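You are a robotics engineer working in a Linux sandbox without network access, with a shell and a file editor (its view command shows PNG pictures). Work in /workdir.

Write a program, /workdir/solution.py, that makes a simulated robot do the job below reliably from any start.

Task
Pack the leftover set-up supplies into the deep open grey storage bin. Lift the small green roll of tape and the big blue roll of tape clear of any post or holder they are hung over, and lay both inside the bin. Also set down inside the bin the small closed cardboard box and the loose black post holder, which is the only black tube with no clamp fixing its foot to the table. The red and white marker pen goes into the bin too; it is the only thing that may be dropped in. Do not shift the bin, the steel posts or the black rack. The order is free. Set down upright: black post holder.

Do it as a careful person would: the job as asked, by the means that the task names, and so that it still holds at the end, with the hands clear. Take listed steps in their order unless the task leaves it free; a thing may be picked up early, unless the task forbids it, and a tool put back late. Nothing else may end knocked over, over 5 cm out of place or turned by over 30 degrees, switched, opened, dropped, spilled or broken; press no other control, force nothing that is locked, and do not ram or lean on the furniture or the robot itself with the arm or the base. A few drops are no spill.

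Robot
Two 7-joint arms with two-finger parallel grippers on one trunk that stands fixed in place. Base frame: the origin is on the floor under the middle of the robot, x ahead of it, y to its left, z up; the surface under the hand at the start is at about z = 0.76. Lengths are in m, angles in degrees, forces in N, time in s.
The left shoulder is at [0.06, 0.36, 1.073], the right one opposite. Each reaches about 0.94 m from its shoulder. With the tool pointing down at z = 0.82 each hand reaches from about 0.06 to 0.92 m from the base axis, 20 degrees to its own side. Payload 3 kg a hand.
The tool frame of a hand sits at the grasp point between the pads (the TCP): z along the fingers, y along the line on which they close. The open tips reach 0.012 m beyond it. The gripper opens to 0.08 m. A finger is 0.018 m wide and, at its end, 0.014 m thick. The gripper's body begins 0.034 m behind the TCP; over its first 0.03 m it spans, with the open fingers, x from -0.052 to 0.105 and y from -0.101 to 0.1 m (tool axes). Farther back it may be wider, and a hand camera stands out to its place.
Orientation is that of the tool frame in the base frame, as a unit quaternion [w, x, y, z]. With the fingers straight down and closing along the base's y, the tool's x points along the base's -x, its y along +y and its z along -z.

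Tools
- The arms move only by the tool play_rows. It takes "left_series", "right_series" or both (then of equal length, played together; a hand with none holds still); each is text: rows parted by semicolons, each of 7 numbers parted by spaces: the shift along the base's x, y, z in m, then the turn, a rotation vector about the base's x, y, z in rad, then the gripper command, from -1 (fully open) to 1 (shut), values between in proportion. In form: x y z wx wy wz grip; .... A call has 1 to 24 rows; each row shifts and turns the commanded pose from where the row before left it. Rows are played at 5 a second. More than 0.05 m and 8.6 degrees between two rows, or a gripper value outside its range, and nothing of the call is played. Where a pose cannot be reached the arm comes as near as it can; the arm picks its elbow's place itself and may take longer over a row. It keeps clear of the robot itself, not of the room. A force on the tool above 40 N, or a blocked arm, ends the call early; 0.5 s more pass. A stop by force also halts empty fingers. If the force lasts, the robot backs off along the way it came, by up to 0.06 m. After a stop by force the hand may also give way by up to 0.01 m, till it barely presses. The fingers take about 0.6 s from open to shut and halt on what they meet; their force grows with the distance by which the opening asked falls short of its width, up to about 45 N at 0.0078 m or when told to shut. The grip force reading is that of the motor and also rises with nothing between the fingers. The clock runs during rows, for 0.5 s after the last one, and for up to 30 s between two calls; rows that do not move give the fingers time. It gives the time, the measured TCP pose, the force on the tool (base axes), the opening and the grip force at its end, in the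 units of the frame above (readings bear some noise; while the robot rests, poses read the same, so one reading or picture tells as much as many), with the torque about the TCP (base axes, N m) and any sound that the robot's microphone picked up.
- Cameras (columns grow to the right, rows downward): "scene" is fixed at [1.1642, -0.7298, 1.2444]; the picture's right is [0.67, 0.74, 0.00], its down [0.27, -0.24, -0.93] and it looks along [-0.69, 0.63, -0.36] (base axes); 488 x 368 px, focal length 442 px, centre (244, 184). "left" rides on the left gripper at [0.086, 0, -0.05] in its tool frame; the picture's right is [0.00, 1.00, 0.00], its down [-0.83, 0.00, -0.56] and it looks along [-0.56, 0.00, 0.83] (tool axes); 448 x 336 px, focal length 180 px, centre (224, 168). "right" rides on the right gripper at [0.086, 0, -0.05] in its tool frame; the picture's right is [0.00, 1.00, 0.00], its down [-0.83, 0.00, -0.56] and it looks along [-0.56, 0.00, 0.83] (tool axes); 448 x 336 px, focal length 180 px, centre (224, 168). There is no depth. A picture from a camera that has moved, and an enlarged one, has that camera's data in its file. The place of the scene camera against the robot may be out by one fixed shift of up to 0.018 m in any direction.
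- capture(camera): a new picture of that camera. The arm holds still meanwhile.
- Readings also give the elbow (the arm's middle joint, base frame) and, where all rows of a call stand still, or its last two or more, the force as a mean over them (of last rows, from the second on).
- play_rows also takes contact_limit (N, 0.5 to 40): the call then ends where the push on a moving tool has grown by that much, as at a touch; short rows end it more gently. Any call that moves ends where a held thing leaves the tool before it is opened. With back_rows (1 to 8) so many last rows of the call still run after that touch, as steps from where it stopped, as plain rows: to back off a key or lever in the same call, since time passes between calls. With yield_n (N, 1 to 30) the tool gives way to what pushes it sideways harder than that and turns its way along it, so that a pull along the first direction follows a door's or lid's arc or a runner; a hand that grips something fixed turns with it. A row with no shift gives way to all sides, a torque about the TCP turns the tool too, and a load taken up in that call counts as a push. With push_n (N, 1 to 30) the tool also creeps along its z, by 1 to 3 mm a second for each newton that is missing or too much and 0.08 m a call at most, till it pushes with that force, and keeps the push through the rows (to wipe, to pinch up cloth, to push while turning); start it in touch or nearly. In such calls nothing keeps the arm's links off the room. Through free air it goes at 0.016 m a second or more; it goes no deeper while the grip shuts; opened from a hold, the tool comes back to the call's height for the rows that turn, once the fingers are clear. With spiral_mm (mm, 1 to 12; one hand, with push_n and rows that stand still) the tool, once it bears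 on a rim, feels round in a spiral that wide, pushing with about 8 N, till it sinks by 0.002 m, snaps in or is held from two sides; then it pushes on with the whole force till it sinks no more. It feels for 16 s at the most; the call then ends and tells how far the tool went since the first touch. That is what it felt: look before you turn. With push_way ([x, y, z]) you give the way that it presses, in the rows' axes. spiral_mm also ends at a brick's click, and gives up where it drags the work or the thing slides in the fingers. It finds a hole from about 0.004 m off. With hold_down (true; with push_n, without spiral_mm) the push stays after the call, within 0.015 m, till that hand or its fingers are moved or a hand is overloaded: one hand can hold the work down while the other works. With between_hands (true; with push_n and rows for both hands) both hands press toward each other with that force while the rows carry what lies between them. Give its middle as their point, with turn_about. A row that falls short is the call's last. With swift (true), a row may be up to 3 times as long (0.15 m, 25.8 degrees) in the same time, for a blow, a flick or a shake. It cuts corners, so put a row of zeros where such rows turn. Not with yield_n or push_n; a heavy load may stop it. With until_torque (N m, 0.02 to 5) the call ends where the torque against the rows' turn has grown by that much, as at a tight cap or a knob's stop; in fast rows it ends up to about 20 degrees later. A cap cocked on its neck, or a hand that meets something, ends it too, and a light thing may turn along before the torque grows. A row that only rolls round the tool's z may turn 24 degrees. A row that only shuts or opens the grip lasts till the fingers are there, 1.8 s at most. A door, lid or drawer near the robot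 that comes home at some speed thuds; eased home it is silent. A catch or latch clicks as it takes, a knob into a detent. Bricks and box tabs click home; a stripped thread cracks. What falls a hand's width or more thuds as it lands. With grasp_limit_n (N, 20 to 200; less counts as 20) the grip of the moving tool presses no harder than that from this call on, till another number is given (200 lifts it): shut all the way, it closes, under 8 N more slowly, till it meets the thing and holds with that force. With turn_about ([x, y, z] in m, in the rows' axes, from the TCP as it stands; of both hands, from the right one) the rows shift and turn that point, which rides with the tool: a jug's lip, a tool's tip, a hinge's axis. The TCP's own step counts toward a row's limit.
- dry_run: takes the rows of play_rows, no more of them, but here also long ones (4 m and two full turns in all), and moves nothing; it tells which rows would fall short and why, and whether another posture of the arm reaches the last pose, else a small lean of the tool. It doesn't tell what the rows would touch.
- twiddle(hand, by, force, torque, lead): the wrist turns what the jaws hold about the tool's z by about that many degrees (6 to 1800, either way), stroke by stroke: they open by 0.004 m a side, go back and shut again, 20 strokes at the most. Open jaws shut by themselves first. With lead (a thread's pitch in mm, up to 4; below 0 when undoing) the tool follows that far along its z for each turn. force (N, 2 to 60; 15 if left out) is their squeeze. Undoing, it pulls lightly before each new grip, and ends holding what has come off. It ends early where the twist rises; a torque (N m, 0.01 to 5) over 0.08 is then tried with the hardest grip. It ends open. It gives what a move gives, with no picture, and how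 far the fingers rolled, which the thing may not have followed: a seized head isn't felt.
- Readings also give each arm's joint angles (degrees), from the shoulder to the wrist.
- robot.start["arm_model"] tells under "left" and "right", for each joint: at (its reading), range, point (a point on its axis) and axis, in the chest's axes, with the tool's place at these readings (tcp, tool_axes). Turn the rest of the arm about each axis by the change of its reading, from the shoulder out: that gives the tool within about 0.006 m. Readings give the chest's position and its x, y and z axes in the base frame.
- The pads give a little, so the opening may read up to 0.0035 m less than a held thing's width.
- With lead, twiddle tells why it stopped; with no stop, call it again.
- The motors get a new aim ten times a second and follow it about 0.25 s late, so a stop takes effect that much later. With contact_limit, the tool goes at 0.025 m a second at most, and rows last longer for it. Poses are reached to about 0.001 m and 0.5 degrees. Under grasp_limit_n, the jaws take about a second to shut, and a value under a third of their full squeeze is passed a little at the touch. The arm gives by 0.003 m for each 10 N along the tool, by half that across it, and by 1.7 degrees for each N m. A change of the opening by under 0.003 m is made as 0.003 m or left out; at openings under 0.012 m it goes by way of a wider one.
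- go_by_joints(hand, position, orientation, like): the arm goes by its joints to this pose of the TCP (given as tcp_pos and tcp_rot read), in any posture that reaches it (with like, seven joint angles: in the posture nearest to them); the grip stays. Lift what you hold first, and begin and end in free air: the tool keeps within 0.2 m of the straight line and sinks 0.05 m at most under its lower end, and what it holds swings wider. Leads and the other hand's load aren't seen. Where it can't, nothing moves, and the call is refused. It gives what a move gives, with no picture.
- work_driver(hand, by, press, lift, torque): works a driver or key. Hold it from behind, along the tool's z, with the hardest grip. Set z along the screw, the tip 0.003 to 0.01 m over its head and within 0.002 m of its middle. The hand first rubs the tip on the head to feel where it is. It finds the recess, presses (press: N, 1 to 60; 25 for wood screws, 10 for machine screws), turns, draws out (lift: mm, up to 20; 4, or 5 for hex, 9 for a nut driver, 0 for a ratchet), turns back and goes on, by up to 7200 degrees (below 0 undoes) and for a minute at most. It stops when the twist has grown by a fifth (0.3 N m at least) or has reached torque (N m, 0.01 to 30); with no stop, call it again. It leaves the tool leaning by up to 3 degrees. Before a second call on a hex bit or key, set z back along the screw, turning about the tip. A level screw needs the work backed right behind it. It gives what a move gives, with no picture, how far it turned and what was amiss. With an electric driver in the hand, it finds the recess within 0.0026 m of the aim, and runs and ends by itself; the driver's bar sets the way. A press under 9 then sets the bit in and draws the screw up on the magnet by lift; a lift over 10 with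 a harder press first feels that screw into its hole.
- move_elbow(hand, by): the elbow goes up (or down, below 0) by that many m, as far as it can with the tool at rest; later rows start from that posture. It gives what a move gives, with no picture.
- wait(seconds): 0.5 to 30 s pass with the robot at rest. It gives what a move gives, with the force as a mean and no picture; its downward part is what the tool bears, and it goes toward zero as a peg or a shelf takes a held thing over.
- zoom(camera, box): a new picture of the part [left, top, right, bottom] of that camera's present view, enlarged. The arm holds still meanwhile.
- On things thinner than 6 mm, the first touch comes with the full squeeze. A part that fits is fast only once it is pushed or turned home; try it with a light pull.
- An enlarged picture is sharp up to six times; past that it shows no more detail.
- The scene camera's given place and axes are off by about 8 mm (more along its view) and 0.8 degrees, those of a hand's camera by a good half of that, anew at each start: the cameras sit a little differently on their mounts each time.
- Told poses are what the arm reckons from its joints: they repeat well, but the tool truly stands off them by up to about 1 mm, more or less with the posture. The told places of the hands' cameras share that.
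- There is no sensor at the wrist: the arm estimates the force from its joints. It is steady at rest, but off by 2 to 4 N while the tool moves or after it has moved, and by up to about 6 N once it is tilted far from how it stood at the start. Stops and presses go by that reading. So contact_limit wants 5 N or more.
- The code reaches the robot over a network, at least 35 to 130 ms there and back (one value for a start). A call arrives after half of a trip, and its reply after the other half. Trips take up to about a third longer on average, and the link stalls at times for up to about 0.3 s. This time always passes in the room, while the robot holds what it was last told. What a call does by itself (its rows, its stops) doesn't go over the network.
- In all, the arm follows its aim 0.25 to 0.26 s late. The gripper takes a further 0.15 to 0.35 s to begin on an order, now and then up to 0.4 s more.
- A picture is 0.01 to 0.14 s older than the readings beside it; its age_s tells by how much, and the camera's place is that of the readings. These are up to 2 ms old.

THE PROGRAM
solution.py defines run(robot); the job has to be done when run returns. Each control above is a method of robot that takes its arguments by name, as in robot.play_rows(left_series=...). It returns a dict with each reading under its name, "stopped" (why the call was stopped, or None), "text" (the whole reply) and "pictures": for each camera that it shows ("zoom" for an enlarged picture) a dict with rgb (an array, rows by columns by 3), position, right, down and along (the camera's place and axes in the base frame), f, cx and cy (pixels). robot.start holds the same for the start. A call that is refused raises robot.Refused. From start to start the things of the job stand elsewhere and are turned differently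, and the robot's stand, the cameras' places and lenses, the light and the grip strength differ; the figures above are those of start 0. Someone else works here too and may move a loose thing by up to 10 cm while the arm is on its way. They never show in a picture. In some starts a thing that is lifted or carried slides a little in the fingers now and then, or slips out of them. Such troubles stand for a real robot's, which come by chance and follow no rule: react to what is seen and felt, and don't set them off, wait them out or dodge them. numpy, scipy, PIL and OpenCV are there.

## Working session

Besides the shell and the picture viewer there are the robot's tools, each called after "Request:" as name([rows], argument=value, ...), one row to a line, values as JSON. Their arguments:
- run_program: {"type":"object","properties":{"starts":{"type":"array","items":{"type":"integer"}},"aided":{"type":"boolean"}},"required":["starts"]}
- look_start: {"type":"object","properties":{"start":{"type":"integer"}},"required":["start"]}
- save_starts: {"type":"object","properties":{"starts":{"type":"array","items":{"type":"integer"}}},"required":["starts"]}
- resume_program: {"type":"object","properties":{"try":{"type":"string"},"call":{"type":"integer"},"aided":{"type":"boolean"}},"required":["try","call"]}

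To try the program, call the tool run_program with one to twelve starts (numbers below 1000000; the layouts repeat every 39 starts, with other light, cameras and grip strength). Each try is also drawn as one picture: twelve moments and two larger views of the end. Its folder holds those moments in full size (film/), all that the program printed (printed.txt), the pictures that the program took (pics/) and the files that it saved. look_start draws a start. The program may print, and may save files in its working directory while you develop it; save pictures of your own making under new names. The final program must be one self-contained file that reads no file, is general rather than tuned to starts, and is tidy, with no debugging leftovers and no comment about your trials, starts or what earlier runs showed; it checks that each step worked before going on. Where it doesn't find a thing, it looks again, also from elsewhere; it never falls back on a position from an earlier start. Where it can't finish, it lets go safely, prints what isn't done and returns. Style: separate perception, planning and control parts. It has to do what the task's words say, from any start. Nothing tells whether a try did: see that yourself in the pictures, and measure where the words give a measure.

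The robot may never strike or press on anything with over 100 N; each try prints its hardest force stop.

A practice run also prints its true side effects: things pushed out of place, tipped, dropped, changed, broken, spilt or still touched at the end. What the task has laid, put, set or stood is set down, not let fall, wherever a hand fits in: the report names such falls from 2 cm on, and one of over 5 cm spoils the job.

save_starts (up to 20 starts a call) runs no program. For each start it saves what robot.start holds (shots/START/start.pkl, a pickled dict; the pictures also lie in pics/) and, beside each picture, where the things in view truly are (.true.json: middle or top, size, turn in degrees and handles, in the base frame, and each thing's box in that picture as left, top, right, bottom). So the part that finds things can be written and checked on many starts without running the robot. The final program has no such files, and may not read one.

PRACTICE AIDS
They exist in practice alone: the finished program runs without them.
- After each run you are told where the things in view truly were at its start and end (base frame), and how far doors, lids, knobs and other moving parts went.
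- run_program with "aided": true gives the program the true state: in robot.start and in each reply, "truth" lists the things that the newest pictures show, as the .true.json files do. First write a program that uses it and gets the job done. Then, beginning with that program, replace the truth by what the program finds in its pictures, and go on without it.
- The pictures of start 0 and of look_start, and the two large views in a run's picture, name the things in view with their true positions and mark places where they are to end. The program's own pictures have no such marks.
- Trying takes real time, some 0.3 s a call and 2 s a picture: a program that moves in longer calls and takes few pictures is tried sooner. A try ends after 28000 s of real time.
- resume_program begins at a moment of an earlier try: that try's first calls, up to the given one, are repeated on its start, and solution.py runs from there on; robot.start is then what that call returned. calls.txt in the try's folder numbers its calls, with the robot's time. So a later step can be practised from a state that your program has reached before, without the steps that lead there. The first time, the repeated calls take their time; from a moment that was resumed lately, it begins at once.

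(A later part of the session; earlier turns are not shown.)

```bash
cd /workdir; mkdir -p dev/v; cat > dev/tab.py <<'E'
import json,pickle,glob,numpy as np
names=["parts bin","masking tape","tall post holder","insulating tape","long optical post","short optical post","post rack","marker pen","short screw box","hex key","cured mirror"]
def truth(s):
    T={}
    for c in ('scene','left','right'):
        for t in json.load(open(f'/workdir/shots/{s}/pics/000_{c}.true.json'))['things']:
            if 'centre' in t: T[t['name']]=t
    return T
if __name__=='__main__':
  allT={s:truth(s) for s in range(39)}
  alln=set(n for T in allT.values() for n in T)
  print(alln)
  for n in names[:9]:
    print(n)
    for s in range(39):
        t=allT[s].get(n)
        if t: print('  ',s,t['centre'],t.get('size'),t.get('yaw'),t.get('tilt'),t.get('foot_top_z'))
E
python3 dev/tab.py
```

```text
{'hex key', 'medium optical post', 'filter wheel', 'short optical post', 'waveplate lever', 'beam block on its post', 'long optical post', 'marker pen', 'cured mirror', 'freshly glued mirror', 'freshly glued glass cube', 'short screw box', 'lower mirror knob', 'lid', 'parts bin', 'upper mirror knob', 'post rack', 'grey filter on its post', 'red filter on its post', 'tall post holder', 'beam shutter', 'insulating tape', 'masking tape'}
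parts bin
   0 [0.524, -0.217, 0.822] [0.15, 0.235, 0.125] 83.0 0 [0.76, 0.885]
   1 [0.482, -0.167, 0.822] [0.15, 0.235, 0.125] -162.0 0 [0.76, 0.885]
   2 [0.624, -0.08, 0.822] [0.15, 0.235, 0.125] 28.0 0 [0.76, 0.885]
   3 [0.505, -0.253, 0.822] [0.15, 0.235, 0.125] 75.0 0 [0.76, 0.885]
   4 [0.646, -0.163, 0.822] [0.15, 0.235, 0.125] -10.0 0 [0.76, 0.885]
   5 [0.609, -0.143, 0.822] [0.15, 0.235, 0.125] -175.0 0 [0.76, 0.885]
   6 [0.565, -0.082, 0.822] [0.15, 0.235, 0.125] -88.0 0 [0.76, 0.885]
   7 [0.507, -0.043, 0.822] [0.15, 0.235, 0.125] -112.0 0 [0.76, 0.885]
   8 [0.503, -0.152, 0.822] [0.15, 0.235, 0.125] -77.0 0 [0.76, 0.885]
   9 [0.521, -0.064, 0.822] [0.15, 0.235, 0.125] -7.0 0 [0.76, 0.885]
   10 [0.578, -0.107, 0.822] [0.15, 0.235, 0.125] 17.0 0 [0.76, 0.885]
   11 [0.602, -0.127, 0.822] [0.15, 0.235, 0.125] 109.0 0 [0.76, 0.885]
   12 [0.646, -0.128, 0.822] [0.15, 0.235, 0.125] -173.0 0 [0.76, 0.885]
   13 [0.612, -0.127, 0.822] [0.15, 0.235, 0.125] -153.0 0 [0.76, 0.885]
   14 [0.668, -0.158, 0.822] [0.15, 0.235, 0.125] 79.0 0 [0.76, 0.885]
   15 [0.471, -0.167, 0.822] [0.15, 0.235, 0.125] 175.0 0 [0.76, 0.885]
   16 [0.595, -0.034, 0.822] [0.15, 0.235, 0.125] 103.0 0 [0.76, 0.885]
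   17 [0.548, -0.19, 0.822] [0.15, 0.235, 0.125] 152.0 0 [0.76, 0.885]
   18 [0.594, -0.137, 0.822] [0.15, 0.235, 0.125] 106.0 0 [0.76, 0.885]
   19 [0.553, -0.12, 0.822] [0.15, 0.235, 0.125] 90.0 0 [0.76, 0.885]
   20 [0.503, 0.008, 0.822] [0.15, 0.235, 0.125] 89.0 0 [0.76, 0.885]
   21 [0.492, -0.232, 0.822] [0.15, 0.235, 0.125] -89.0 0 [0.76, 0.885]
   22 [0.643, -0.185, 0.822] [0.15, 0.235, 0.125] 177.0 0 [0.76, 0.885]
   23 [0.595, -0.133, 0.822] [0.15, 0.235, 0.125] 89.0 0 [0.76, 0.885]
   24 [0.656, -0.148, 0.822] [0.15, 0.235, 0.125] -137.0 0 [0.76, 0.885]
   25 [0.459, -0.003, 0.822] [0.15, 0.235, 0.125] 125.0 0 [0.76, 0.885]
   26 [0.6, -0.11, 0.822] [0.15, 0.235, 0.125] -174.0 0 [0.76, 0.885]
   27 [0.503, -0.176, 0.822] [0.15, 0.235, 0.125] -7.0 0 [0.76, 0.885]
   28 [0.586, -0.049, 0.822] [0.15, 0.235, 0.125] -168.0 0 [0.76, 0.885]
   29 [0.666, 0.023, 0.822] [0.15, 0.235, 0.125] -84.0 0 [0.76, 0.885]
   30 [0.594, -0.163, 0.822] [0.15, 0.235, 0.125] -15.0 0 [0.76, 0.885]
   31 [0.575, -0.24, 0.822] [0.15, 0.235, 0.125] -167.0 0 [0.76, 0.885]
   32 [0.553, -0.117, 0.822] [0.15, 0.235, 0.125] -106.0 0 [0.76, 0.885]
   33 [0.505, -0.025, 0.822] [0.15, 0.235, 0.125] 31.0 0 [0.76, 0.885]
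   34 [0.598, -0.177, 0.822] [0.15, 0.235, 0.125] -166.0 0 [0.76, 0.885]
   35 [0.548, -0.084, 0.822] [0.15, 0.235, 0.125] 109.0 0 [0.76, 0.885]
   36 [0.469, -0.043, 0.822] [0.15, 0.235, 0.125] -91.0 0 [0.76, 0.885]
   37 [0.606, -0.164, 0.822] [0.15, 0.235, 0.125] 9.0 0 [0.76, 0.885]
   38 [0.457, -0.022, 0.822] [0.15, 0.235, 0.125] -120.0 0 [0.76, 0.885]
masking tape
   0 [0.57, 0.033, 0.772] [0.112, 0.112, 0.025] -90.0 0 [0.76, 0.785]
   1 [0.52, 0.083, 0.772] [0.112, 0.112, 0.025] -90.0 0 [0.76, 0.785]
   2 [0.67, 0.133, 0.772] [0.112, 0.112, 0.025] -90.0 0 [0.76, 0.785]
   3 [0.57, 0.033, 0.772] [0.112, 0.112, 0.025] -90.0 0 [0.76, 0.785]
   4 [0.72, 0.083, 0.772] [0.112, 0.112, 0.025] -90.0 0 [0.76, 0.785]
   5 [0.62, 0.133, 0.772] [0.112, 0.112, 0.025] -90.0 0 [0.76, 0.785]
   6 [0.62, 0.133, 0.772] [0.112, 0.112, 0.025] -90.0 0 [0.76, 0.785]
   7 [0.57, 0.183, 0.772] [0.112, 0.112, 0.025] -90.0 0 [0.76, 0.785]
   8 [0.57, 0.133, 0.772] [0.112, 0.112, 0.025] -90.0 0 [0.76, 0.785]
   9 [0.62, 0.133, 0.772] [0.112, 0.112, 0.025] -90.0 0 [0.76, 0.785]
   10 [0.62, 0.183, 0.772] [0.112, 0.112, 0.025] -90.0 0 [0.76, 0.785]
   11 [0.67, 0.083, 0.772] [0.112, 0.112, 0.025] -90.0 0 [0.76, 0.785]
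   12 [0.67, 0.133, 0.772] [0.112, 0.112, 0.025] -90.0 0 [0.76, 0.785]
   13 [0.67, 0.133, 0.772] [0.112, 0.112, 0.025] -90.0 0 [0.76, 0.785]
   14 [0.72, 0.033, 0.772] [0.112, 0.112, 0.025] -90.0 0 [0.76, 0.785]
   15 [0.57, 0.033, 0.772] [0.112, 0.112, 0.025] -90.0 0 [0.76, 0.785]
   16 [0.67, 0.233, 0.772] [0.112, 0.112, 0.025] -90.0 0 [0.76, 0.785]
   17 [0.62, 0.133, 0.772] [0.112, 0.112, 0.025] -90.0 0 [0.76, 0.785]
   18 [0.67, 0.083, 0.772] [0.112, 0.112, 0.025] -90.0 0 [0.76, 0.785]
   19 [0.62, 0.033, 0.772] [0.112, 0.112, 0.025] -90.0 0 [0.76, 0.785]
   20 [0.57, 0.233, 0.772] [0.112, 0.112, 0.025] -90.0 0 [0.76, 0.785]
   21 [0.57, 0.033, 0.772] [0.112, 0.112, 0.025] -90.0 0 [0.76, 0.785]
   22 [0.72, 0.133, 0.772] [0.112, 0.112, 0.025] -90.0 0 [0.76, 0.785]
   23 [0.67, 0.083, 0.772] [0.112, 0.112, 0.025] -90.0 0 [0.76, 0.785]
   24 [0.72, 0.083, 0.772] [0.112, 0.112, 0.025] -90.0 0 [0.76, 0.785]
   25 [0.52, 0.233, 0.772] [0.112, 0.112, 0.025] -90.0 0 [0.76, 0.785]
   26 [0.67, 0.133, 0.772] [0.112, 0.112, 0.025] -90.0 0 [0.76, 0.785]
   27 [0.57, 0.033, 0.772] [0.112, 0.112, 0.025] -90.0 0 [0.76, 0.785]
   28 [0.67, 0.233, 0.772] [0.112, 0.112, 0.025] -90.0 0 [0.76, 0.785]
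   29 [0.72, 0.183, 0.772] [0.112, 0.112, 0.025] -90.0 0 [0.76, 0.785]
   30 [0.62, 0.133, 0.772] [0.112, 0.112, 0.025] -90.0 0 [0.76, 0.785]
   31 [0.67, 0.033, 0.772] [0.112, 0.112, 0.025] -90.0 0 [0.76, 0.785]
   32 [0.62, 0.083, 0.772] [0.112, 0.112, 0.025] -90.0 0 [0.76, 0.785]
   33 [0.57, 0.233, 0.772] [0.112, 0.112, 0.025] -90.0 0 [0.76, 0.785]
   34 [0.67, 0.083, 0.772] [0.112, 0.112, 0.025] -90.0 0 [0.76, 0.785]
   35 [0.62, 0.133, 0.772] [0.112, 0.112, 0.025] -90.0 0 [0.76, 0.785]
   36 [0.52, 0.133, 0.772] [0.112, 0.112, 0.025] -90.0 0 [0.76, 0.785]
   37 [0.62, 0.133, 0.772] [0.112, 0.112, 0.025] -90.0 0 [0.76, 0.785]
   38 [0.52, 0.183, 0.772] [0.112, 0.112, 0.025] -90.0 0 [0.76, 0.785]
tall post holder
   0 [0.565, 0.05, 0.795] [0.032, 0.043, 0.07] -90.0 0 [0.76, 0.83]
   1 [0.515, 0.1, 0.795] [0.032, 0.043, 0.07] -90.0 0 [0.76, 0.83]
   2 [0.665, 0.15, 0.795] [0.032, 0.043, 0.07] -90.0 0 [0.76, 0.83]
   3 [0.565, 0.05, 0.795] [0.032, 0.043, 0.07] -90.0 0 [0.76, 0.83]
   4 [0.715, 0.1, 0.795] [0.032, 0.043, 0.07] -90.0 0 [0.76, 0.83]
   5 [0.615, 0.15, 0.795] [0.032, 0.043, 0.07] -90.0 0 [0.76, 0.83]
   6 [0.615, 0.15, 0.795] [0.032, 0.043, 0.07] -90.0 0 [0.76, 0.83]
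   7 [0.566, 0.2, 0.795] [0.032, 0.043, 0.07] -90.0 0 [0.76, 0.83]
   8 [0.565, 0.15, 0.795] [0.032, 0.043, 0.07] -90.0 0 [0.76, 0.83]
   9 [0.615, 0.15, 0.795] [0.032, 0.043, 0.07] -90.0 0 [0.76, 0.83]
   10 [0.615, 0.2, 0.795] [0.032, 0.043, 0.07] -90.0 0 [0.76, 0.83]
   11 [0.665, 0.1, 0.795] [0.032, 0.043, 0.07] -90.0 0 [0.76, 0.83]
   12 [0.665, 0.15, 0.795] [0.032, 0.043, 0.07] -90.0 0 [0.76, 0.83]
   13 [0.665, 0.15, 0.795] [0.032, 0.043, 0.07] -90.0 0 [0.76, 0.83]
   14 [0.715, 0.05, 0.795] [0.032, 0.043, 0.07] -90.0 0 [0.76, 0.83]
   15 [0.565, 0.05, 0.795] [0.032, 0.043, 0.07] -90.0 0 [0.76, 0.83]
   16 [0.665, 0.25, 0.795] [0.032, 0.043, 0.07] -90.0 0 [0.76, 0.83]
   17 [0.615, 0.15, 0.795] [0.032, 0.043, 0.07] -90.0 0 [0.76, 0.83]
   18 [0.665, 0.1, 0.795] [0.032, 0.043, 0.07] -90.0 0 [0.76, 0.83]
   19 [0.615, 0.05, 0.795] [0.032, 0.043, 0.07] -90.0 0 [0.76, 0.83]
   20 [0.566, 0.25, 0.795] [0.032, 0.043, 0.07] -90.0 0 [0.76, 0.83]
   21 [0.565, 0.05, 0.795] [0.032, 0.043, 0.07] -90.0 0 [0.76, 0.83]
   22 [0.715, 0.15, 0.795] [0.032, 0.043, 0.07] -90.0 0 [0.76, 0.83]
   23 [0.665, 0.1, 0.795] [0.032, 0.043, 0.07] -90.0 0 [0.76, 0.83]
   24 [0.715, 0.1, 0.795] [0.032, 0.043, 0.07] -90.0 0 [0.76, 0.83]
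   25 [0.515, 0.25, 0.795] [0.032, 0.043, 0.07] -90.0 0 [0.76, 0.83]
   26 [0.665, 0.15, 0.795] [0.032, 0.043, 0.07] -90.0 0 [0.76, 0.83]
   27 [0.565, 0.05, 0.795] [0.032, 0.043, 0.07] -90.0 0 [0.76, 0.83]
   28 [0.666, 0.25, 0.795] [0.032, 0.043, 0.07] -90.0 0 [0.76, 0.83]
   29 [0.716, 0.2, 0.795] [0.032, 0.043, 0.07] -90.0 0 [0.76, 0.83]
   30 [0.615, 0.15, 0.795] [0.032, 0.043, 0.07] -90.0 0 [0.76, 0.83]
   31 [0.665, 0.05, 0.795] [0.032, 0.043, 0.07] -90.0 0 [0.76, 0.83]
   32 [0.615, 0.1, 0.795] [0.032, 0.043, 0.07] -90.0 0 [0.76, 0.83]
   33 [0.566, 0.25, 0.795] [0.032, 0.043, 0.07] -90.0 0 [0.76, 0.83]
   34 [0.665, 0.1, 0.795] [0.032, 0.043, 0.07] -90.0 0 [0.76, 0.83]
   35 [0.615, 0.15, 0.795] [0.032, 0.043, 0.07] -90.0 0 [0.76, 0.83]
   36 [0.515, 0.15, 0.795] [0.032, 0.043, 0.07] -90.0 0 [0.76, 0.83]
   37 [0.615, 0.15, 0.795] [0.032, 0.043, 0.07] -90.0 0 [0.76, 0.83]
   38 [0.515, 0.2, 0.795] [0.032, 0.043, 0.07] -90.0 0 [0.76, 0.83]
insulating tape
   0 [0.71, 0.235, 0.784] [0.062, 0.062, 0.019] -90.0 21 [0.764, 0.804]
   1 [0.66, 0.285, 0.784] [0.062, 0.062, 0.019] -90.0 21 [0.764, 0.804]
   2 [0.81, 0.335, 0.784] [0.062, 0.062, 0.019] -90.0 21 [0.764, 0.804]
   3 [0.71, 0.235, 0.784] [0.062, 0.062, 0.019] -90.0 21 [0.764, 0.804]
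   4 [0.86, 0.285, 0.784] [0.062, 0.062, 0.019] -90.0 21 [0.764, 0.804]
   5 [0.76, 0.335, 0.784] [0.062, 0.062, 0.019] -90.0 21 [0.764, 0.804]
   6 [0.76, 0.335, 0.784] [0.062, 0.062, 0.019] -90.0 21 [0.764, 0.804]
   7 [0.71, 0.385, 0.784] [0.062, 0.062, 0.019] -90.0 21 [0.764, 0.804]
   8 [0.71, 0.335, 0.784] [0.062, 0.062, 0.019] -90.0 21 [0.764, 0.804]
   9 [0.76, 0.335, 0.784] [0.062, 0.062, 0.019] -90.0 21 [0.764, 0.804]
   10 [0.76, 0.385, 0.784] [0.062, 0.062, 0.019] -90.0 21 [0.764, 0.804]
   11 [0.81, 0.285, 0.784] [0.062, 0.062, 0.019] -90.0 21 [0.764, 0.804]
   12 [0.81, 0.335, 0.784] [0.062, 0.062, 0.019] -90.0 21 [0.764, 0.804]
   13 [0.81, 0.335, 0.784] [0.062, 0.062, 0.019] -90.0 21 [0.764, 0.804]
   14 [0.86, 0.235, 0.784] [0.062, 0.062, 0.019] -90.0 21 [0.764, 0.804]
   15 [0.71, 0.235, 0.784] [0.062, 0.062, 0.019] -90.0 21 [0.764, 0.804]
   16 [0.81, 0.435, 0.784] [0.062, 0.062, 0.019] -90.0 21 [0.764, 0.804]
   17 [0.76, 0.335, 0.784] [0.062, 0.062, 0.019] -90.0 21 [0.764, 0.804]
   18 [0.81, 0.285, 0.784] [0.062, 0.062, 0.019] -90.0 21 [0.764, 0.804]
   19 [0.76, 0.235, 0.784] [0.062, 0.062, 0.019] -90.0 21 [0.764, 0.804]
   20 [0.71, 0.435, 0.784] [0.062, 0.062, 0.019] -90.0 21 [0.764, 0.804]
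   21 [0.71, 0.235, 0.784] [0.062, 0.062, 0.019] -90.0 21 [0.764, 0.804]
   22 [0.86, 0.335, 0.784] [0.062, 0.062, 0.019] -90.0 21 [0.764, 0.804]
   23 [0.81, 0.285, 0.784] [0.062, 0.062, 0.019] -90.0 21 [0.764, 0.804]
   24 [0.86, 0.285, 0.784] [0.062, 0.062, 0.019] -90.0 21 [0.764, 0.804]
   25 [0.66, 0.435, 0.784] [0.062, 0.062, 0.019] -90.0 21 [0.764, 0.804]
   26 [0.81, 0.335, 0.784] [0.062, 0.062, 0.019] -90.0 21 [0.764, 0.804]
   27 [0.71, 0.235, 0.784] [0.062, 0.062, 0.019] -90.0 21 [0.764, 0.804]
   28 [0.81, 0.435, 0.784] [0.062, 0.062, 0.019] -90.0 21 [0.764, 0.804]
   29 [0.86, 0.385, 0.784] [0.062, 0.062, 0.019] -90.0 21 [0.764, 0.804]
   30 [0.76, 0.335, 0.784] [0.062, 0.062, 0.019] -90.0 21 [0.764, 0.804]
   31 [0.81, 0.235, 0.784] [0.062, 0.062, 0.019] -90.0 21 [0.764, 0.804]
   32 [0.76, 0.285, 0.784] [0.062, 0.062, 0.019] -90.0 21 [0.764, 0.804]
   33 [0.71, 0.435, 0.784] [0.062, 0.062, 0.019] -90.0 21 [0.764, 0.804]
   34 [0.81, 0.285, 0.784] [0.062, 0.062, 0.019] -90.0 21 [0.764, 0.804]
   35 [0.76, 0.335, 0.784] [0.062, 0.062, 0.019] -90.0 21 [0.764, 0.804]
   36 [0.66, 0.335, 0.784] [0.062, 0.062, 0.019] -90.0 21 [0.764, 0.804]
   37 [0.76, 0.335, 0.784] [0.062, 0.062, 0.019] -90.0 21 [0.764, 0.804]
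   38 [0.66, 0.385, 0.784] [0.062, 0.062, 0.019] -90.0 21 [0.764, 0.804]
long optical post
   0 [0.71, 0.229, 0.803] [0.013, 0.013, 0.075] -90.0 0 [0.766, 0.841]
   1 [0.66, 0.279, 0.803] [0.013, 0.013, 0.075] -90.0 0 [0.766, 0.841]
   5 [0.76, 0.329, 0.803] [0.013, 0.013, 0.075] -90.0 0 [0.766, 0.841]
   6 [0.76, 0.329, 0.803] [0.013, 0.013, 0.075] -90.0 0 [0.766, 0.841]
   7 [0.71, 0.379, 0.803] [0.013, 0.013, 0.075] -90.0 0 [0.766, 0.841]
   8 [0.71, 0.329, 0.803] [0.013, 0.013, 0.075] -90.0 0 [0.766, 0.841]
   9 [0.76, 0.329, 0.803] [0.013, 0.013, 0.075] -90.0 0 [0.766, 0.841]
   11 [0.81, 0.279, 0.803] [0.013, 0.013, 0.075] -90.0 0 [0.766, 0.841]
   12 [0.81, 0.329, 0.803] [0.013, 0.013, 0.075] -90.0 0 [0.766, 0.841]
   13 [0.81, 0.329, 0.803] [0.013, 0.013, 0.075] -90.0 0 [0.766, 0.841]
   15 [0.71, 0.229, 0.803] [0.013, 0.013, 0.075] -90.0 0 [0.766, 0.841]
   17 [0.76, 0.329, 0.803] [0.013, 0.013, 0.075] -90.0 0 [0.766, 0.841]
   18 [0.81, 0.279, 0.803] [0.013, 0.013, 0.075] -90.0 0 [0.766, 0.841]
   19 [0.76, 0.229, 0.803] [0.013, 0.013, 0.075] -90.0 0 [0.766, 0.841]
   20 [0.71, 0.429, 0.803] [0.013, 0.013, 0.075] -90.0 0 [0.766, 0.841]
   21 [0.71, 0.229, 0.803] [0.013, 0.013, 0.075] -90.0 0 [0.766, 0.841]
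   25 [0.66, 0.429, 0.803] [0.013, 0.013, 0.075] -90.0 0 [0.766, 0.841]
   27 [0.71, 0.229, 0.803] [0.013, 0.013, 0.075] -90.0 0 [0.766, 0.841]
   30 [0.76, 0.329, 0.803] [0.013, 0.013, 0.075] -90.0 0 [0.766, 0.841]
   31 [0.81, 0.229, 0.803] [0.013, 0.013, 0.075] -90.0 0 [0.766, 0.841]
   32 [0.76, 0.279, 0.803] [0.013, 0.013, 0.075] -90.0 0 [0.766, 0.841]
   33 [0.71, 0.429, 0.803] [0.013, 0.013, 0.075] -90.0 0 [0.766, 0.841]
   35 [0.76, 0.329, 0.803] [0.013, 0.013, 0.075] -90.0 0 [0.766, 0.841]
   36 [0.66, 0.329, 0.803] [0.013, 0.013, 0.075] -90.0 0 [0.766, 0.841]
   37 [0.76, 0.329, 0.803] [0.013, 0.013, 0.075] -90.0 0 [0.766, 0.841]
   38 [0.66, 0.379, 0.803] [0.013, 0.013, 0.075] -90.0 0 [0.766, 0.841]
short optical post
   0 [0.71, 0.19, 0.791] [0.013, 0.013, 0.05] -90.0 0 [0.766, 0.816]
   1 [0.66, 0.24, 0.791] [0.013, 0.013, 0.05] -90.0 0 [0.766, 0.816]
   5 [0.76, 0.29, 0.791] [0.013, 0.013, 0.05] -90.0 0 [0.766, 0.816]
   6 [0.76, 0.29, 0.791] [0.013, 0.013, 0.05] -90.0 0 [0.766, 0.816]
   8 [0.71, 0.29, 0.791] [0.013, 0.013, 0.05] -90.0 0 [0.766, 0.816]
   9 [0.76, 0.29, 0.791] [0.013, 0.013, 0.05] -90.0 0 [0.766, 0.816]
   11 [0.81, 0.24, 0.791] [0.013, 0.013, 0.05] -90.0 0 [0.766, 0.816]
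   12 [0.81, 0.29, 0.791] [0.013, 0.013, 0.05] -90.0 0 [0.766, 0.816]
   13 [0.81, 0.29, 0.791] [0.013, 0.013, 0.05] -90.0 0 [0.766, 0.816]
   15 [0.71, 0.19, 0.791] [0.013, 0.013, 0.05] -90.0 0 [0.766, 0.816]
   17 [0.76, 0.29, 0.791] [0.013, 0.013, 0.05] -90.0 0 [0.766, 0.816]
   18 [0.81, 0.24, 0.791] [0.013, 0.013, 0.05] -90.0 0 [0.766, 0.816]
   19 [0.76, 0.19, 0.791] [0.013, 0.013, 0.05] -90.0 0 [0.766, 0.816]
   20 [0.71, 0.39, 0.791] [0.013, 0.013, 0.05] -90.0 0 [0.766, 0.816]
   21 [0.71, 0.19, 0.791] [0.013, 0.013, 0.05] -90.0 0 [0.766, 0.816]
   25 [0.66, 0.39, 0.791] [0.013, 0.013, 0.05] -90.0 0 [0.766, 0.816]
   27 [0.71, 0.19, 0.791] [0.013, 0.013, 0.05] -90.0 0 [0.766, 0.816]
   30 [0.76, 0.29, 0.791] [0.013, 0.013, 0.05] -90.0 0 [0.766, 0.816]
   31 [0.81, 0.19, 0.791] [0.013, 0.013, 0.05] -90.0 0 [0.766, 0.816]
   32 [0.76, 0.24, 0.791] [0.013, 0.013, 0.05] -90.0 0 [0.766, 0.816]
   33 [0.71, 0.39, 0.791] [0.013, 0.013, 0.05] -90.0 0 [0.766, 0.816]
   35 [0.76, 0.29, 0.791] [0.013, 0.013, 0.05] -90.0 0 [0.766, 0.816]
   36 [0.66, 0.29, 0.791] [0.013, 0.013, 0.05] -90.0 0 [0.766, 0.816]
   37 [0.76, 0.29, 0.791] [0.013, 0.013, 0.05] -90.0 0 [0.766, 0.816]
   38 [0.66, 0.34, 0.791] [0.013, 0.013, 0.05] -90.0 0 [0.766, 0.816]
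post rack
   0 [0.71, 0.17, 0.773] [0.17, 0.04, 0.026] -90.0 0 [0.76, 0.786]
   5 [0.76, 0.27, 0.773] [0.17, 0.04, 0.026] -90.0 0 [0.76, 0.786]
   6 [0.76, 0.27, 0.773] [0.17, 0.04, 0.026] -90.0 0 [0.76, 0.786]
   8 [0.71, 0.27, 0.773] [0.17, 0.04, 0.026] -90.0 0 [0.76, 0.786]
   11 [0.81, 0.22, 0.773] [0.17, 0.04, 0.026] -90.0 0 [0.76, 0.786]
   13 [0.81, 0.27, 0.773] [0.17, 0.04, 0.026] -90.0 0 [0.76, 0.786]
   15 [0.71, 0.17, 0.773] [0.17, 0.04, 0.026] -90.0 0 [0.76, 0.786]
   17 [0.76, 0.27, 0.773] [0.17, 0.04, 0.026] -90.0 0 [0.76, 0.786]
   20 [0.71, 0.37, 0.773] [0.17, 0.04, 0.026] -90.0 0 [0.76, 0.786]
   21 [0.71, 0.17, 0.773] [0.17, 0.04, 0.026] -90.0 0 [0.76, 0.786]
   27 [0.71, 0.17, 0.773] [0.17, 0.04, 0.026] -90.0 0 [0.76, 0.786]
   31 [0.81, 0.17, 0.773] [0.17, 0.04, 0.026] -90.0 0 [0.76, 0.786]
   33 [0.71, 0.37, 0.773] [0.17, 0.04, 0.026] -90.0 0 [0.76, 0.786]
   36 [0.66, 0.27, 0.773] [0.17, 0.04, 0.026] -90.0 0 [0.76, 0.786]
   37 [0.76, 0.27, 0.773] [0.17, 0.04, 0.026] -90.0 0 [0.76, 0.786]
marker pen
   0 [0.618, 0.269, 0.769] [0.135, 0.02, 0.018] 62.0 0 [0.76, 0.778]
   1 [0.541, 0.356, 0.769] [0.135, 0.02, 0.018] -95.0 0 [0.76, 0.778]
   2 [0.556, 0.289, 0.769] [0.135, 0.02, 0.018] 77.0 0 [0.76, 0.778]
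   3 [0.616, 0.402, 0.769] [0.135, 0.02, 0.018] -88.0 0 [0.76, 0.778]
   4 [0.841, 0.423, 0.769] [0.135, 0.02, 0.018] 149.0 0 [0.76, 0.778]
   5 [0.573, 0.311, 0.769] [0.135, 0.02, 0.018] -76.0 0 [0.76, 0.778]
   6 [0.661, 0.266, 0.769] [0.135, 0.02, 0.018] 47.0 0 [0.76, 0.778]
   7 [0.435, 0.583, 0.769] [0.135, 0.02, 0.018] 53.0 0 [0.76, 0.778]
   8 [0.432, 0.413, 0.769] [0.135, 0.02, 0.018] -107.0 0 [0.76, 0.778]
   9 [0.542, 0.381, 0.769] [0.135, 0.02, 0.018] -148.0 0 [0.76, 0.778]
   10 [0.584, 0.492, 0.769] [0.135, 0.02, 0.018] 8.0 0 [0.76, 0.778]
   11 [0.57, 0.424, 0.769] [0.135, 0.02, 0.018] -106.0 0 [0.76, 0.778]
   12 [0.64, 0.457, 0.769] [0.135, 0.02, 0.018] 69.0 0 [0.76, 0.778]
   13 [0.653, 0.463, 0.769] [0.135, 0.02, 0.018] 105.0 0 [0.76, 0.778]
   14 [0.763, 0.24, 0.769] [0.135, 0.02, 0.018] 103.0 0 [0.76, 0.778]
   15 [0.477, 0.384, 0.769] [0.135, 0.02, 0.018] 70.0 0 [0.76, 0.778]
   16 [0.59, 0.394, 0.769] [0.135, 0.02, 0.018] 177.0 0 [0.76, 0.778]
   17 [0.65, 0.514, 0.769] [0.135, 0.02, 0.018] 81.0 0 [0.76, 0.778]
   18 [0.517, 0.339, 0.769] [0.135, 0.02, 0.018] 81.0 0 [0.76, 0.778]
   19 [0.517, 0.185, 0.769] [0.135, 0.02, 0.018] -13.0 0 [0.76, 0.778]
   20 [0.46, 0.334, 0.769] [0.135, 0.02, 0.018] 105.0 0 [0.76, 0.778]
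   21 [0.543, 0.26, 0.769] [0.135, 0.02, 0.018] -24.0 0 [0.76, 0.778]
   22 [0.742, 0.357, 0.769] [0.135, 0.02, 0.018] 175.0 0 [0.76, 0.778]
   23 [0.526, 0.394, 0.769] [0.135, 0.02, 0.018] -89.0 0 [0.76, 0.778]
   24 [0.717, 0.388, 0.769] [0.135, 0.02, 0.018] -162.0 0 [0.76, 0.778]
   25 [0.566, 0.459, 0.769] [0.135, 0.02, 0.018] -74.0 0 [0.76, 0.778]
   26 [0.557, 0.471, 0.769] [0.135, 0.02, 0.018] -72.0 0 [0.76, 0.778]
   27 [0.585, 0.367, 0.769] [0.135, 0.02, 0.018] -144.0 0 [0.76, 0.778]
   28 [0.61, 0.414, 0.769] [0.135, 0.02, 0.018] -84.0 0 [0.76, 0.778]
   29 [0.76, 0.538, 0.769] [0.135, 0.02, 0.018] 10.0 0 [0.76, 0.778]
   30 [0.592, 0.357, 0.769] [0.135, 0.02, 0.018] -113.0 0 [0.76, 0.778]
   31 [0.743, 0.394, 0.769] [0.135, 0.02, 0.018] -13.0 0 [0.76, 0.778]
   32 [0.541, 0.233, 0.769] [0.135, 0.02, 0.018] 103.0 0 [0.76, 0.778]
   33 [0.482, 0.494, 0.769] [0.135, 0.02, 0.018] 169.0 0 [0.76, 0.778]
   34 [0.549, 0.245, 0.769] [0.135, 0.02, 0.018] 119.0 0 [0.76, 0.778]
   35 [0.669, 0.289, 0.769] [0.135, 0.02, 0.018] 79.0 0 [0.76, 0.778]
   36 [0.584, 0.513, 0.769] [0.135, 0.02, 0.018] 95.0 0 [0.76, 0.778]
   37 [0.484, 0.532, 0.769] [0.135, 0.02, 0.018] -61.0 0 [0.76, 0.778]
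   38 [0.542, 0.366, 0.769] [0.135, 0.02, 0.018] -10.0 0 [0.76, 0.778]
short screw box
   0 [0.673, -0.514, 0.785] [0.085, 0.06, 0.05] -178.0 0 [0.76, 0.81]
   1 [0.426, -0.465, 0.785] [0.085, 0.06, 0.05] 137.0 0 [0.76, 0.81]
   2 [0.729, -0.347, 0.785] [0.085, 0.06, 0.05] 152.0 0 [0.76, 0.81]
   3 [0.487, -0.404, 0.785] [0.085, 0.06, 0.05] -174.0 0 [0.76, 0.81]
   4 [0.707, -0.364, 0.785] [0.085, 0.06, 0.05] 70.0 0 [0.76, 0.81]
   5 [0.57, -0.392, 0.785] [0.085, 0.06, 0.05] -169.0 0 [0.76, 0.81]
   6 [0.523, -0.415, 0.785] [0.085, 0.06, 0.05] -129.0 0 [0.76, 0.81]
   7 [0.538, -0.358, 0.785] [0.085, 0.06, 0.05] -90.0 0 [0.76, 0.81]
   8 [0.605, -0.459, 0.785] [0.085, 0.06, 0.05] 6.0 0 [0.76, 0.81]
   9 [0.638, -0.42, 0.785] [0.085, 0.06, 0.05] -88.0 0 [0.76, 0.81]
   10 [0.634, -0.309, 0.785] [0.085, 0.06, 0.05] -70.0 0 [0.76, 0.81]
   11 [0.589, -0.344, 0.785] [0.085, 0.06, 0.05] 11.0 0 [0.76, 0.81]
   12 [0.75, -0.445, 0.785] [0.085, 0.06, 0.05] 133.0 0 [0.76, 0.81]
   13 [0.539, -0.392, 0.785] [0.085, 0.06, 0.05] 16.0 0 [0.76, 0.81]
   14 [0.612, -0.395, 0.785] [0.085, 0.06, 0.05] 149.0 0 [0.76, 0.81]
   15 [0.478, -0.546, 0.785] [0.085, 0.06, 0.05] -79.0 0 [0.76, 0.81]
   16 [0.524, -0.208, 0.785] [0.085, 0.06, 0.05] -87.0 0 [0.76, 0.81]
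   17 [0.648, -0.384, 0.785] [0.085, 0.06, 0.05] 173.0 0 [0.76, 0.81]
   18 [0.526, -0.462, 0.785] [0.085, 0.06, 0.05] 98.0 0 [0.76, 0.81]
   19 [0.635, -0.463, 0.785] [0.085, 0.06, 0.05] 159.0 0 [0.76, 0.81]
   20 [0.568, -0.347, 0.785] [0.085, 0.06, 0.05] -144.0 0 [0.76, 0.81]
   21 [0.519, -0.433, 0.785] [0.085, 0.06, 0.05] -17.0 0 [0.76, 0.81]
   22 [0.639, -0.403, 0.785] [0.085, 0.06, 0.05] -104.0 0 [0.76, 0.81]
   23 [0.549, -0.33, 0.785] [0.085, 0.06, 0.05] -74.0 0 [0.76, 0.81]
   24 [0.811, -0.432, 0.785] [0.085, 0.06, 0.05] -43.0 0 [0.76, 0.81]
   25 [0.616, -0.233, 0.785] [0.085, 0.06, 0.05] -84.0 0 [0.76, 0.81]
   26 [0.547, -0.332, 0.785] [0.085, 0.06, 0.05] -152.0 0 [0.76, 0.81]
   27 [0.441, -0.495, 0.785] [0.085, 0.06, 0.05] 26.0 0 [0.76, 0.81]
   28 [0.7, -0.28, 0.785] [0.085, 0.06, 0.05] 111.0 0 [0.76, 0.81]
   29 [0.601, -0.223, 0.785] [0.085, 0.06, 0.05] -12.0 0 [0.76, 0.81]
   30 [0.622, -0.411, 0.785] [0.085, 0.06, 0.05] 101.0 0 [0.76, 0.81]
   31 [0.746, -0.559, 0.785] [0.085, 0.06, 0.05] -21.0 0 [0.76, 0.81]
   32 [0.679, -0.359, 0.785] [0.085, 0.06, 0.05] 102.0 0 [0.76, 0.81]
   33 [0.457, -0.328, 0.785] [0.085, 0.06, 0.05] -24.0 0 [0.76, 0.81]
   34 [0.578, -0.389, 0.785] [0.085, 0.06, 0.05] -26.0 0 [0.76, 0.81]
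   35 [0.505, -0.285, 0.785] [0.085, 0.06, 0.05] 102.0 0 [0.76, 0.81]
   36 [0.56, -0.277, 0.785] [0.085, 0.06, 0.05] -28.0 0 [0.76, 0.81]
   37 [0.577, -0.418, 0.785] [0.085, 0.06, 0.05] 125.0 0 [0.76, 0.81]
   38 [0.566, -0.35, 0.785] [0.085, 0.06, 0.05] -164.0 0 [0.76, 0.81]
```

```bash
cd /workdir; python3 -c "
from PIL import Image
for c in ('scene','left','right'):
    im=Image.open(f'shots/0/pics/000_{c}.png'); im.resize((im.width*3,im.height*3),Image.LANCZOS).save(f'dev/v/s0_{c}.png')
"
```

```text
(no output)
```

View /workdir/dev/v/s0_scene.png

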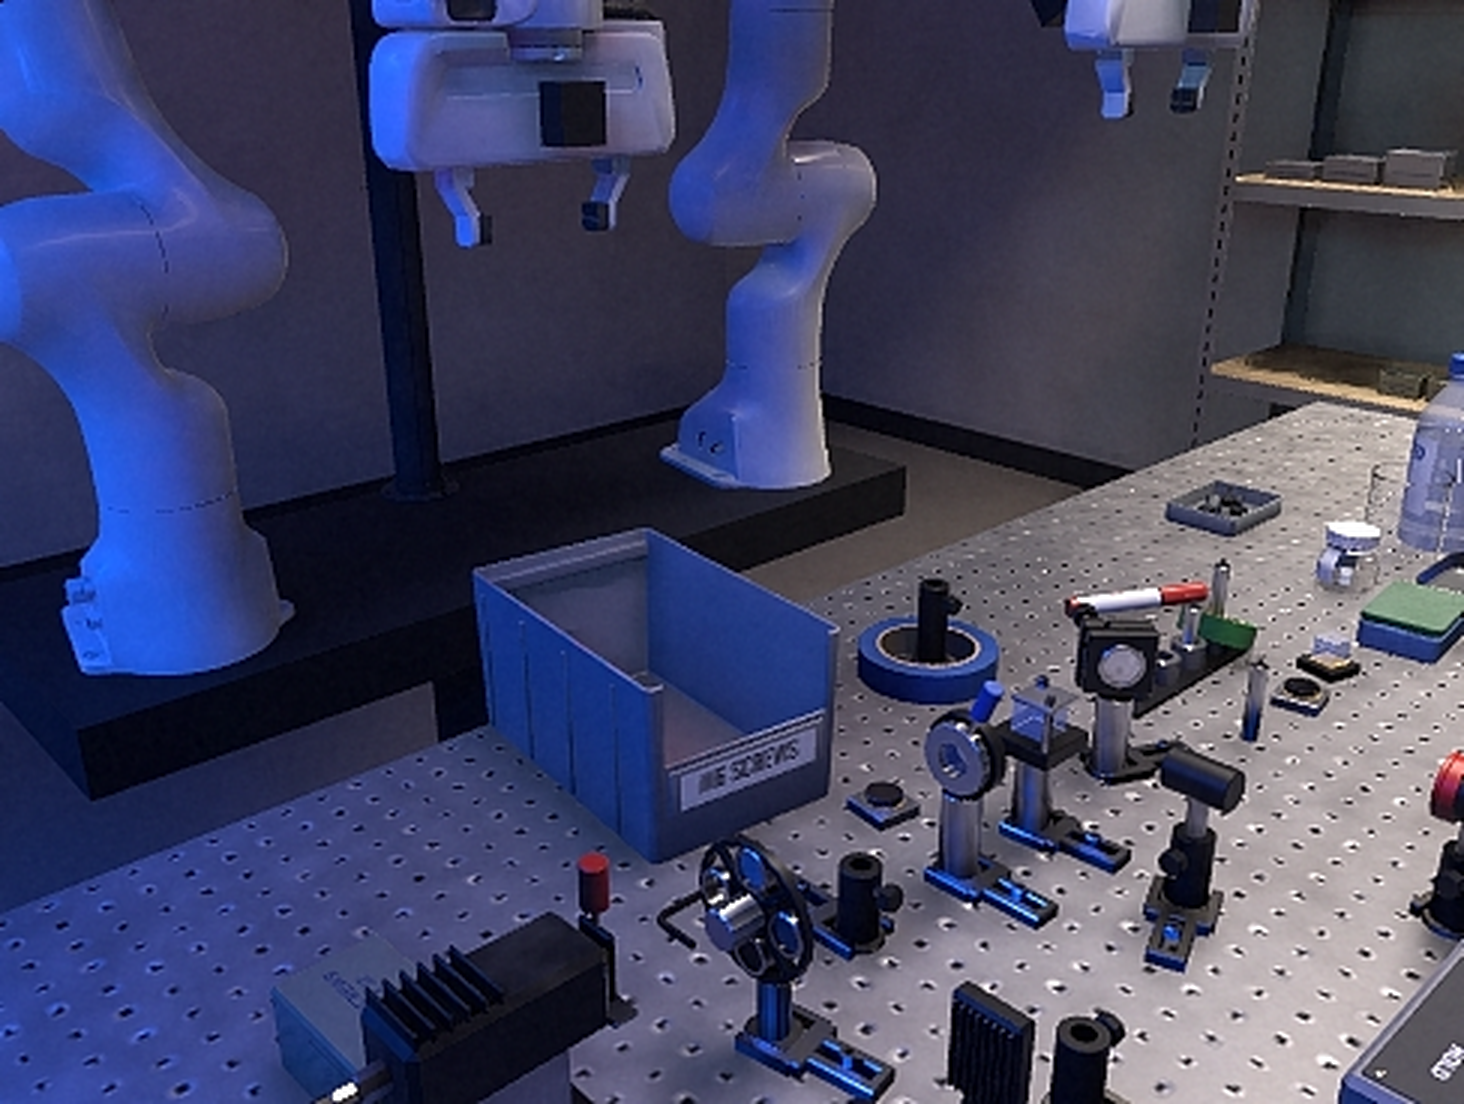

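View /workdir/dev/v/s0_left.png

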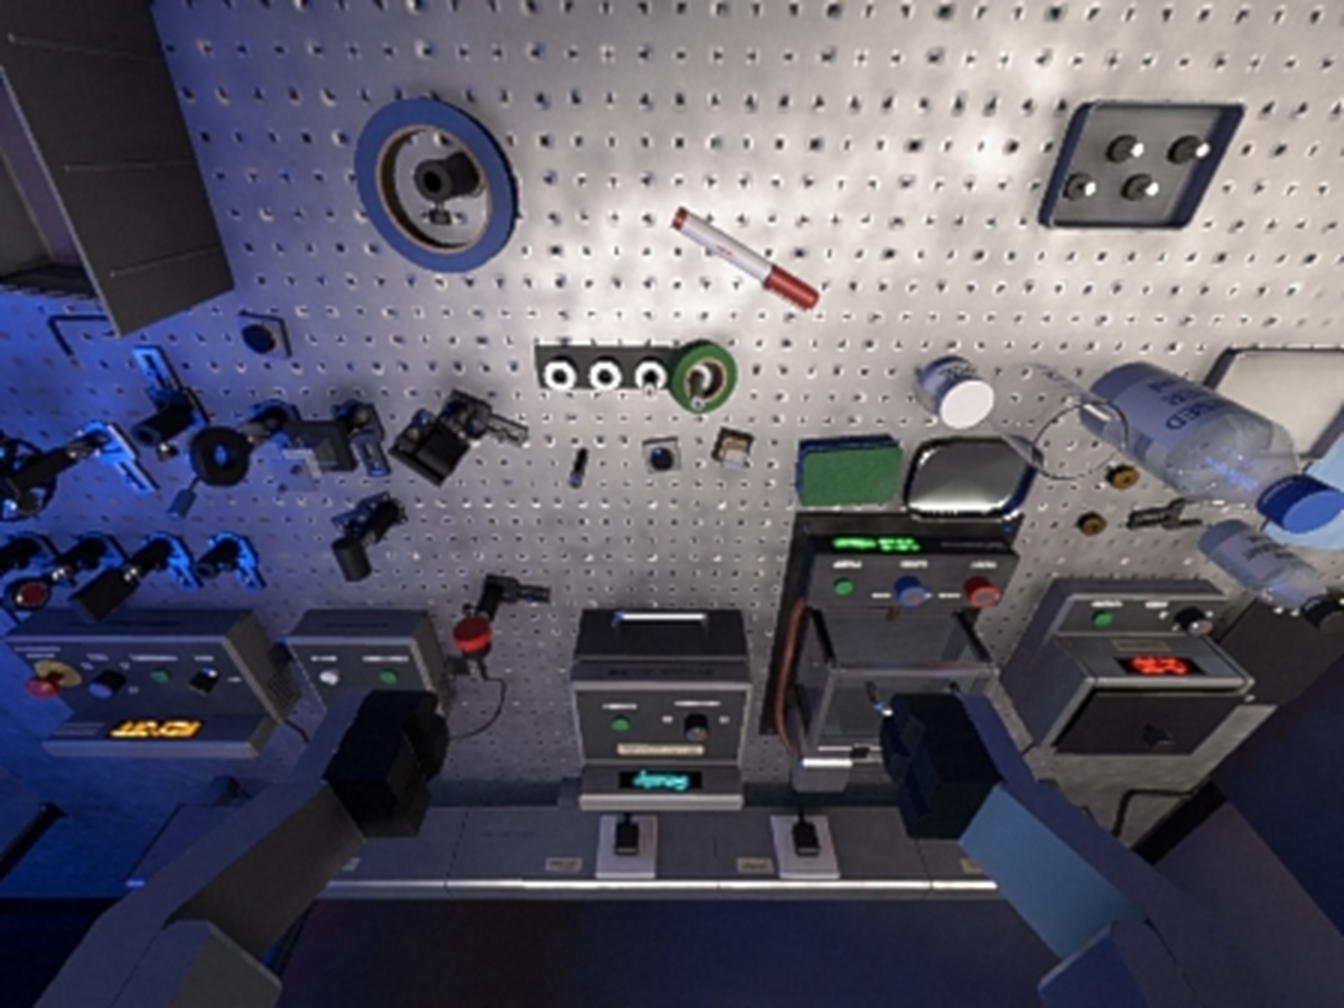

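View /workdir/dev/v/s0_right.png

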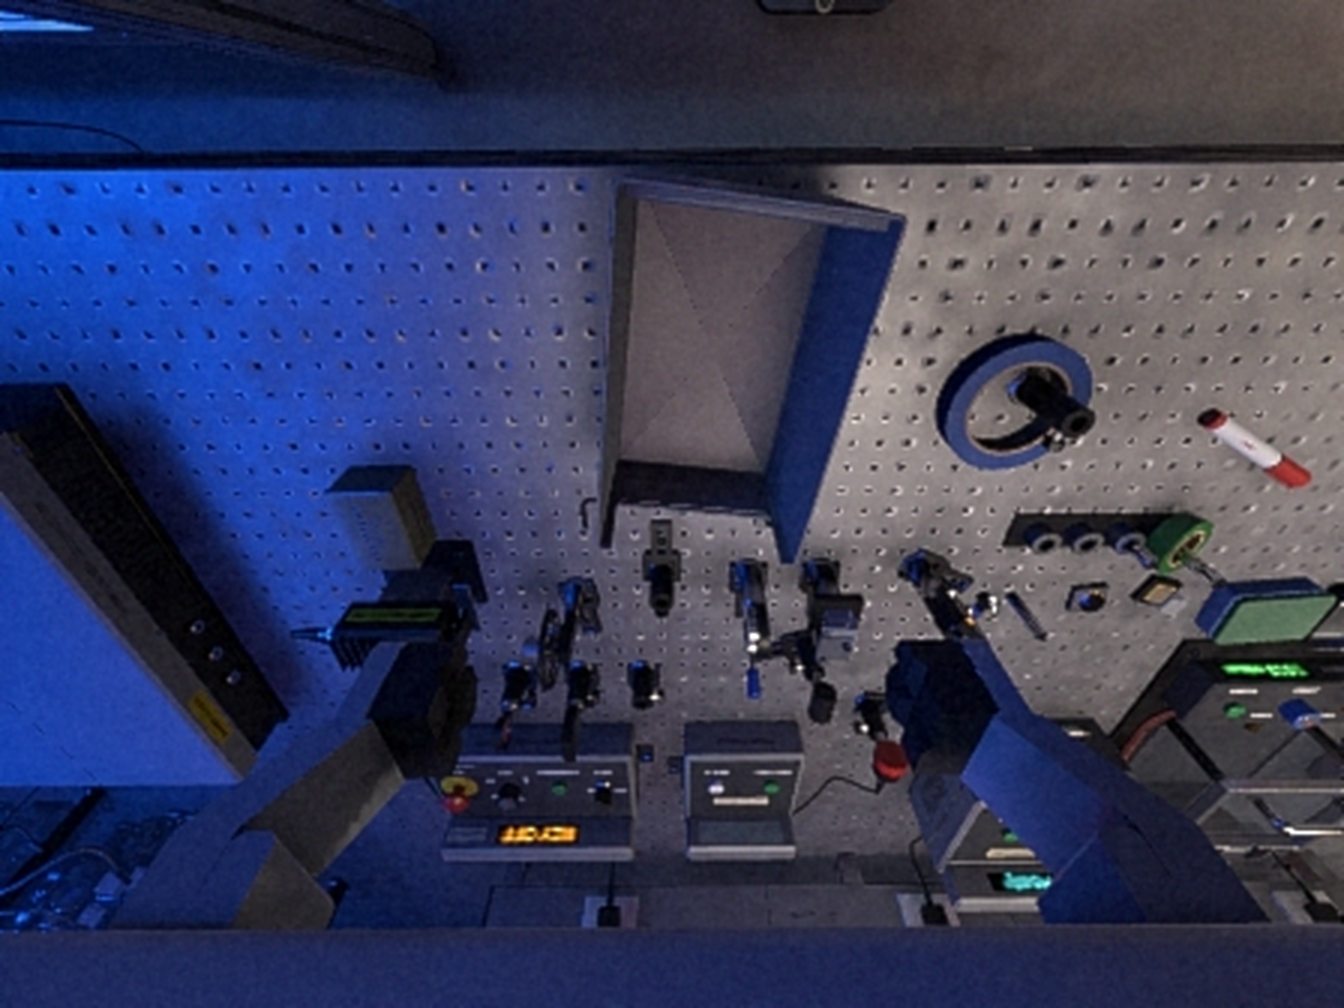

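```bash
cd /workdir; cat > dev/mont.py <<'E'
import sys
from PIL import Image, ImageDraw
def mont(files,out,cols=4,scale=1.0,labels=None):
    ims=[Image.open(f).convert('RGB') if isinstance(f,str) else Image.fromarray(f) for f in files]
    w=int(max(i.width for i in ims)*scale);h=int(max(i.height for i in ims)*scale)
    rows=(len(ims)+cols-1)//cols
    M=Image.new('RGB',(w*cols,h*rows))
    for k,i in enumerate(ims):
        i=i.resize((int(i.width*scale),int(i.height*scale)),Image.LANCZOS)
        d=ImageDraw.Draw(i); d.text((3,3),str(labels[k]) if labels else str(k),fill=(255,255,0))
        M.paste(i,((k%cols)*w,(k//cols)*h))
    M.save(out)
if __name__=='__main__':
    mont(sys.argv[4:],sys.argv[1],int(sys.argv[2]),float(sys.argv[3]),labels=[f.split('/')[-1] for f in sys.argv[4:]])
E
cd dev; python3 -c "
from mont import mont
for c in ('right','left','scene'):
    mont([f'../shots/{s}/pics/000_{c}.png' for s in range(1,13)],f'v/m_{c}.png',4,1.0,list(range(1,13)))
"
```

```text
(no output)
```

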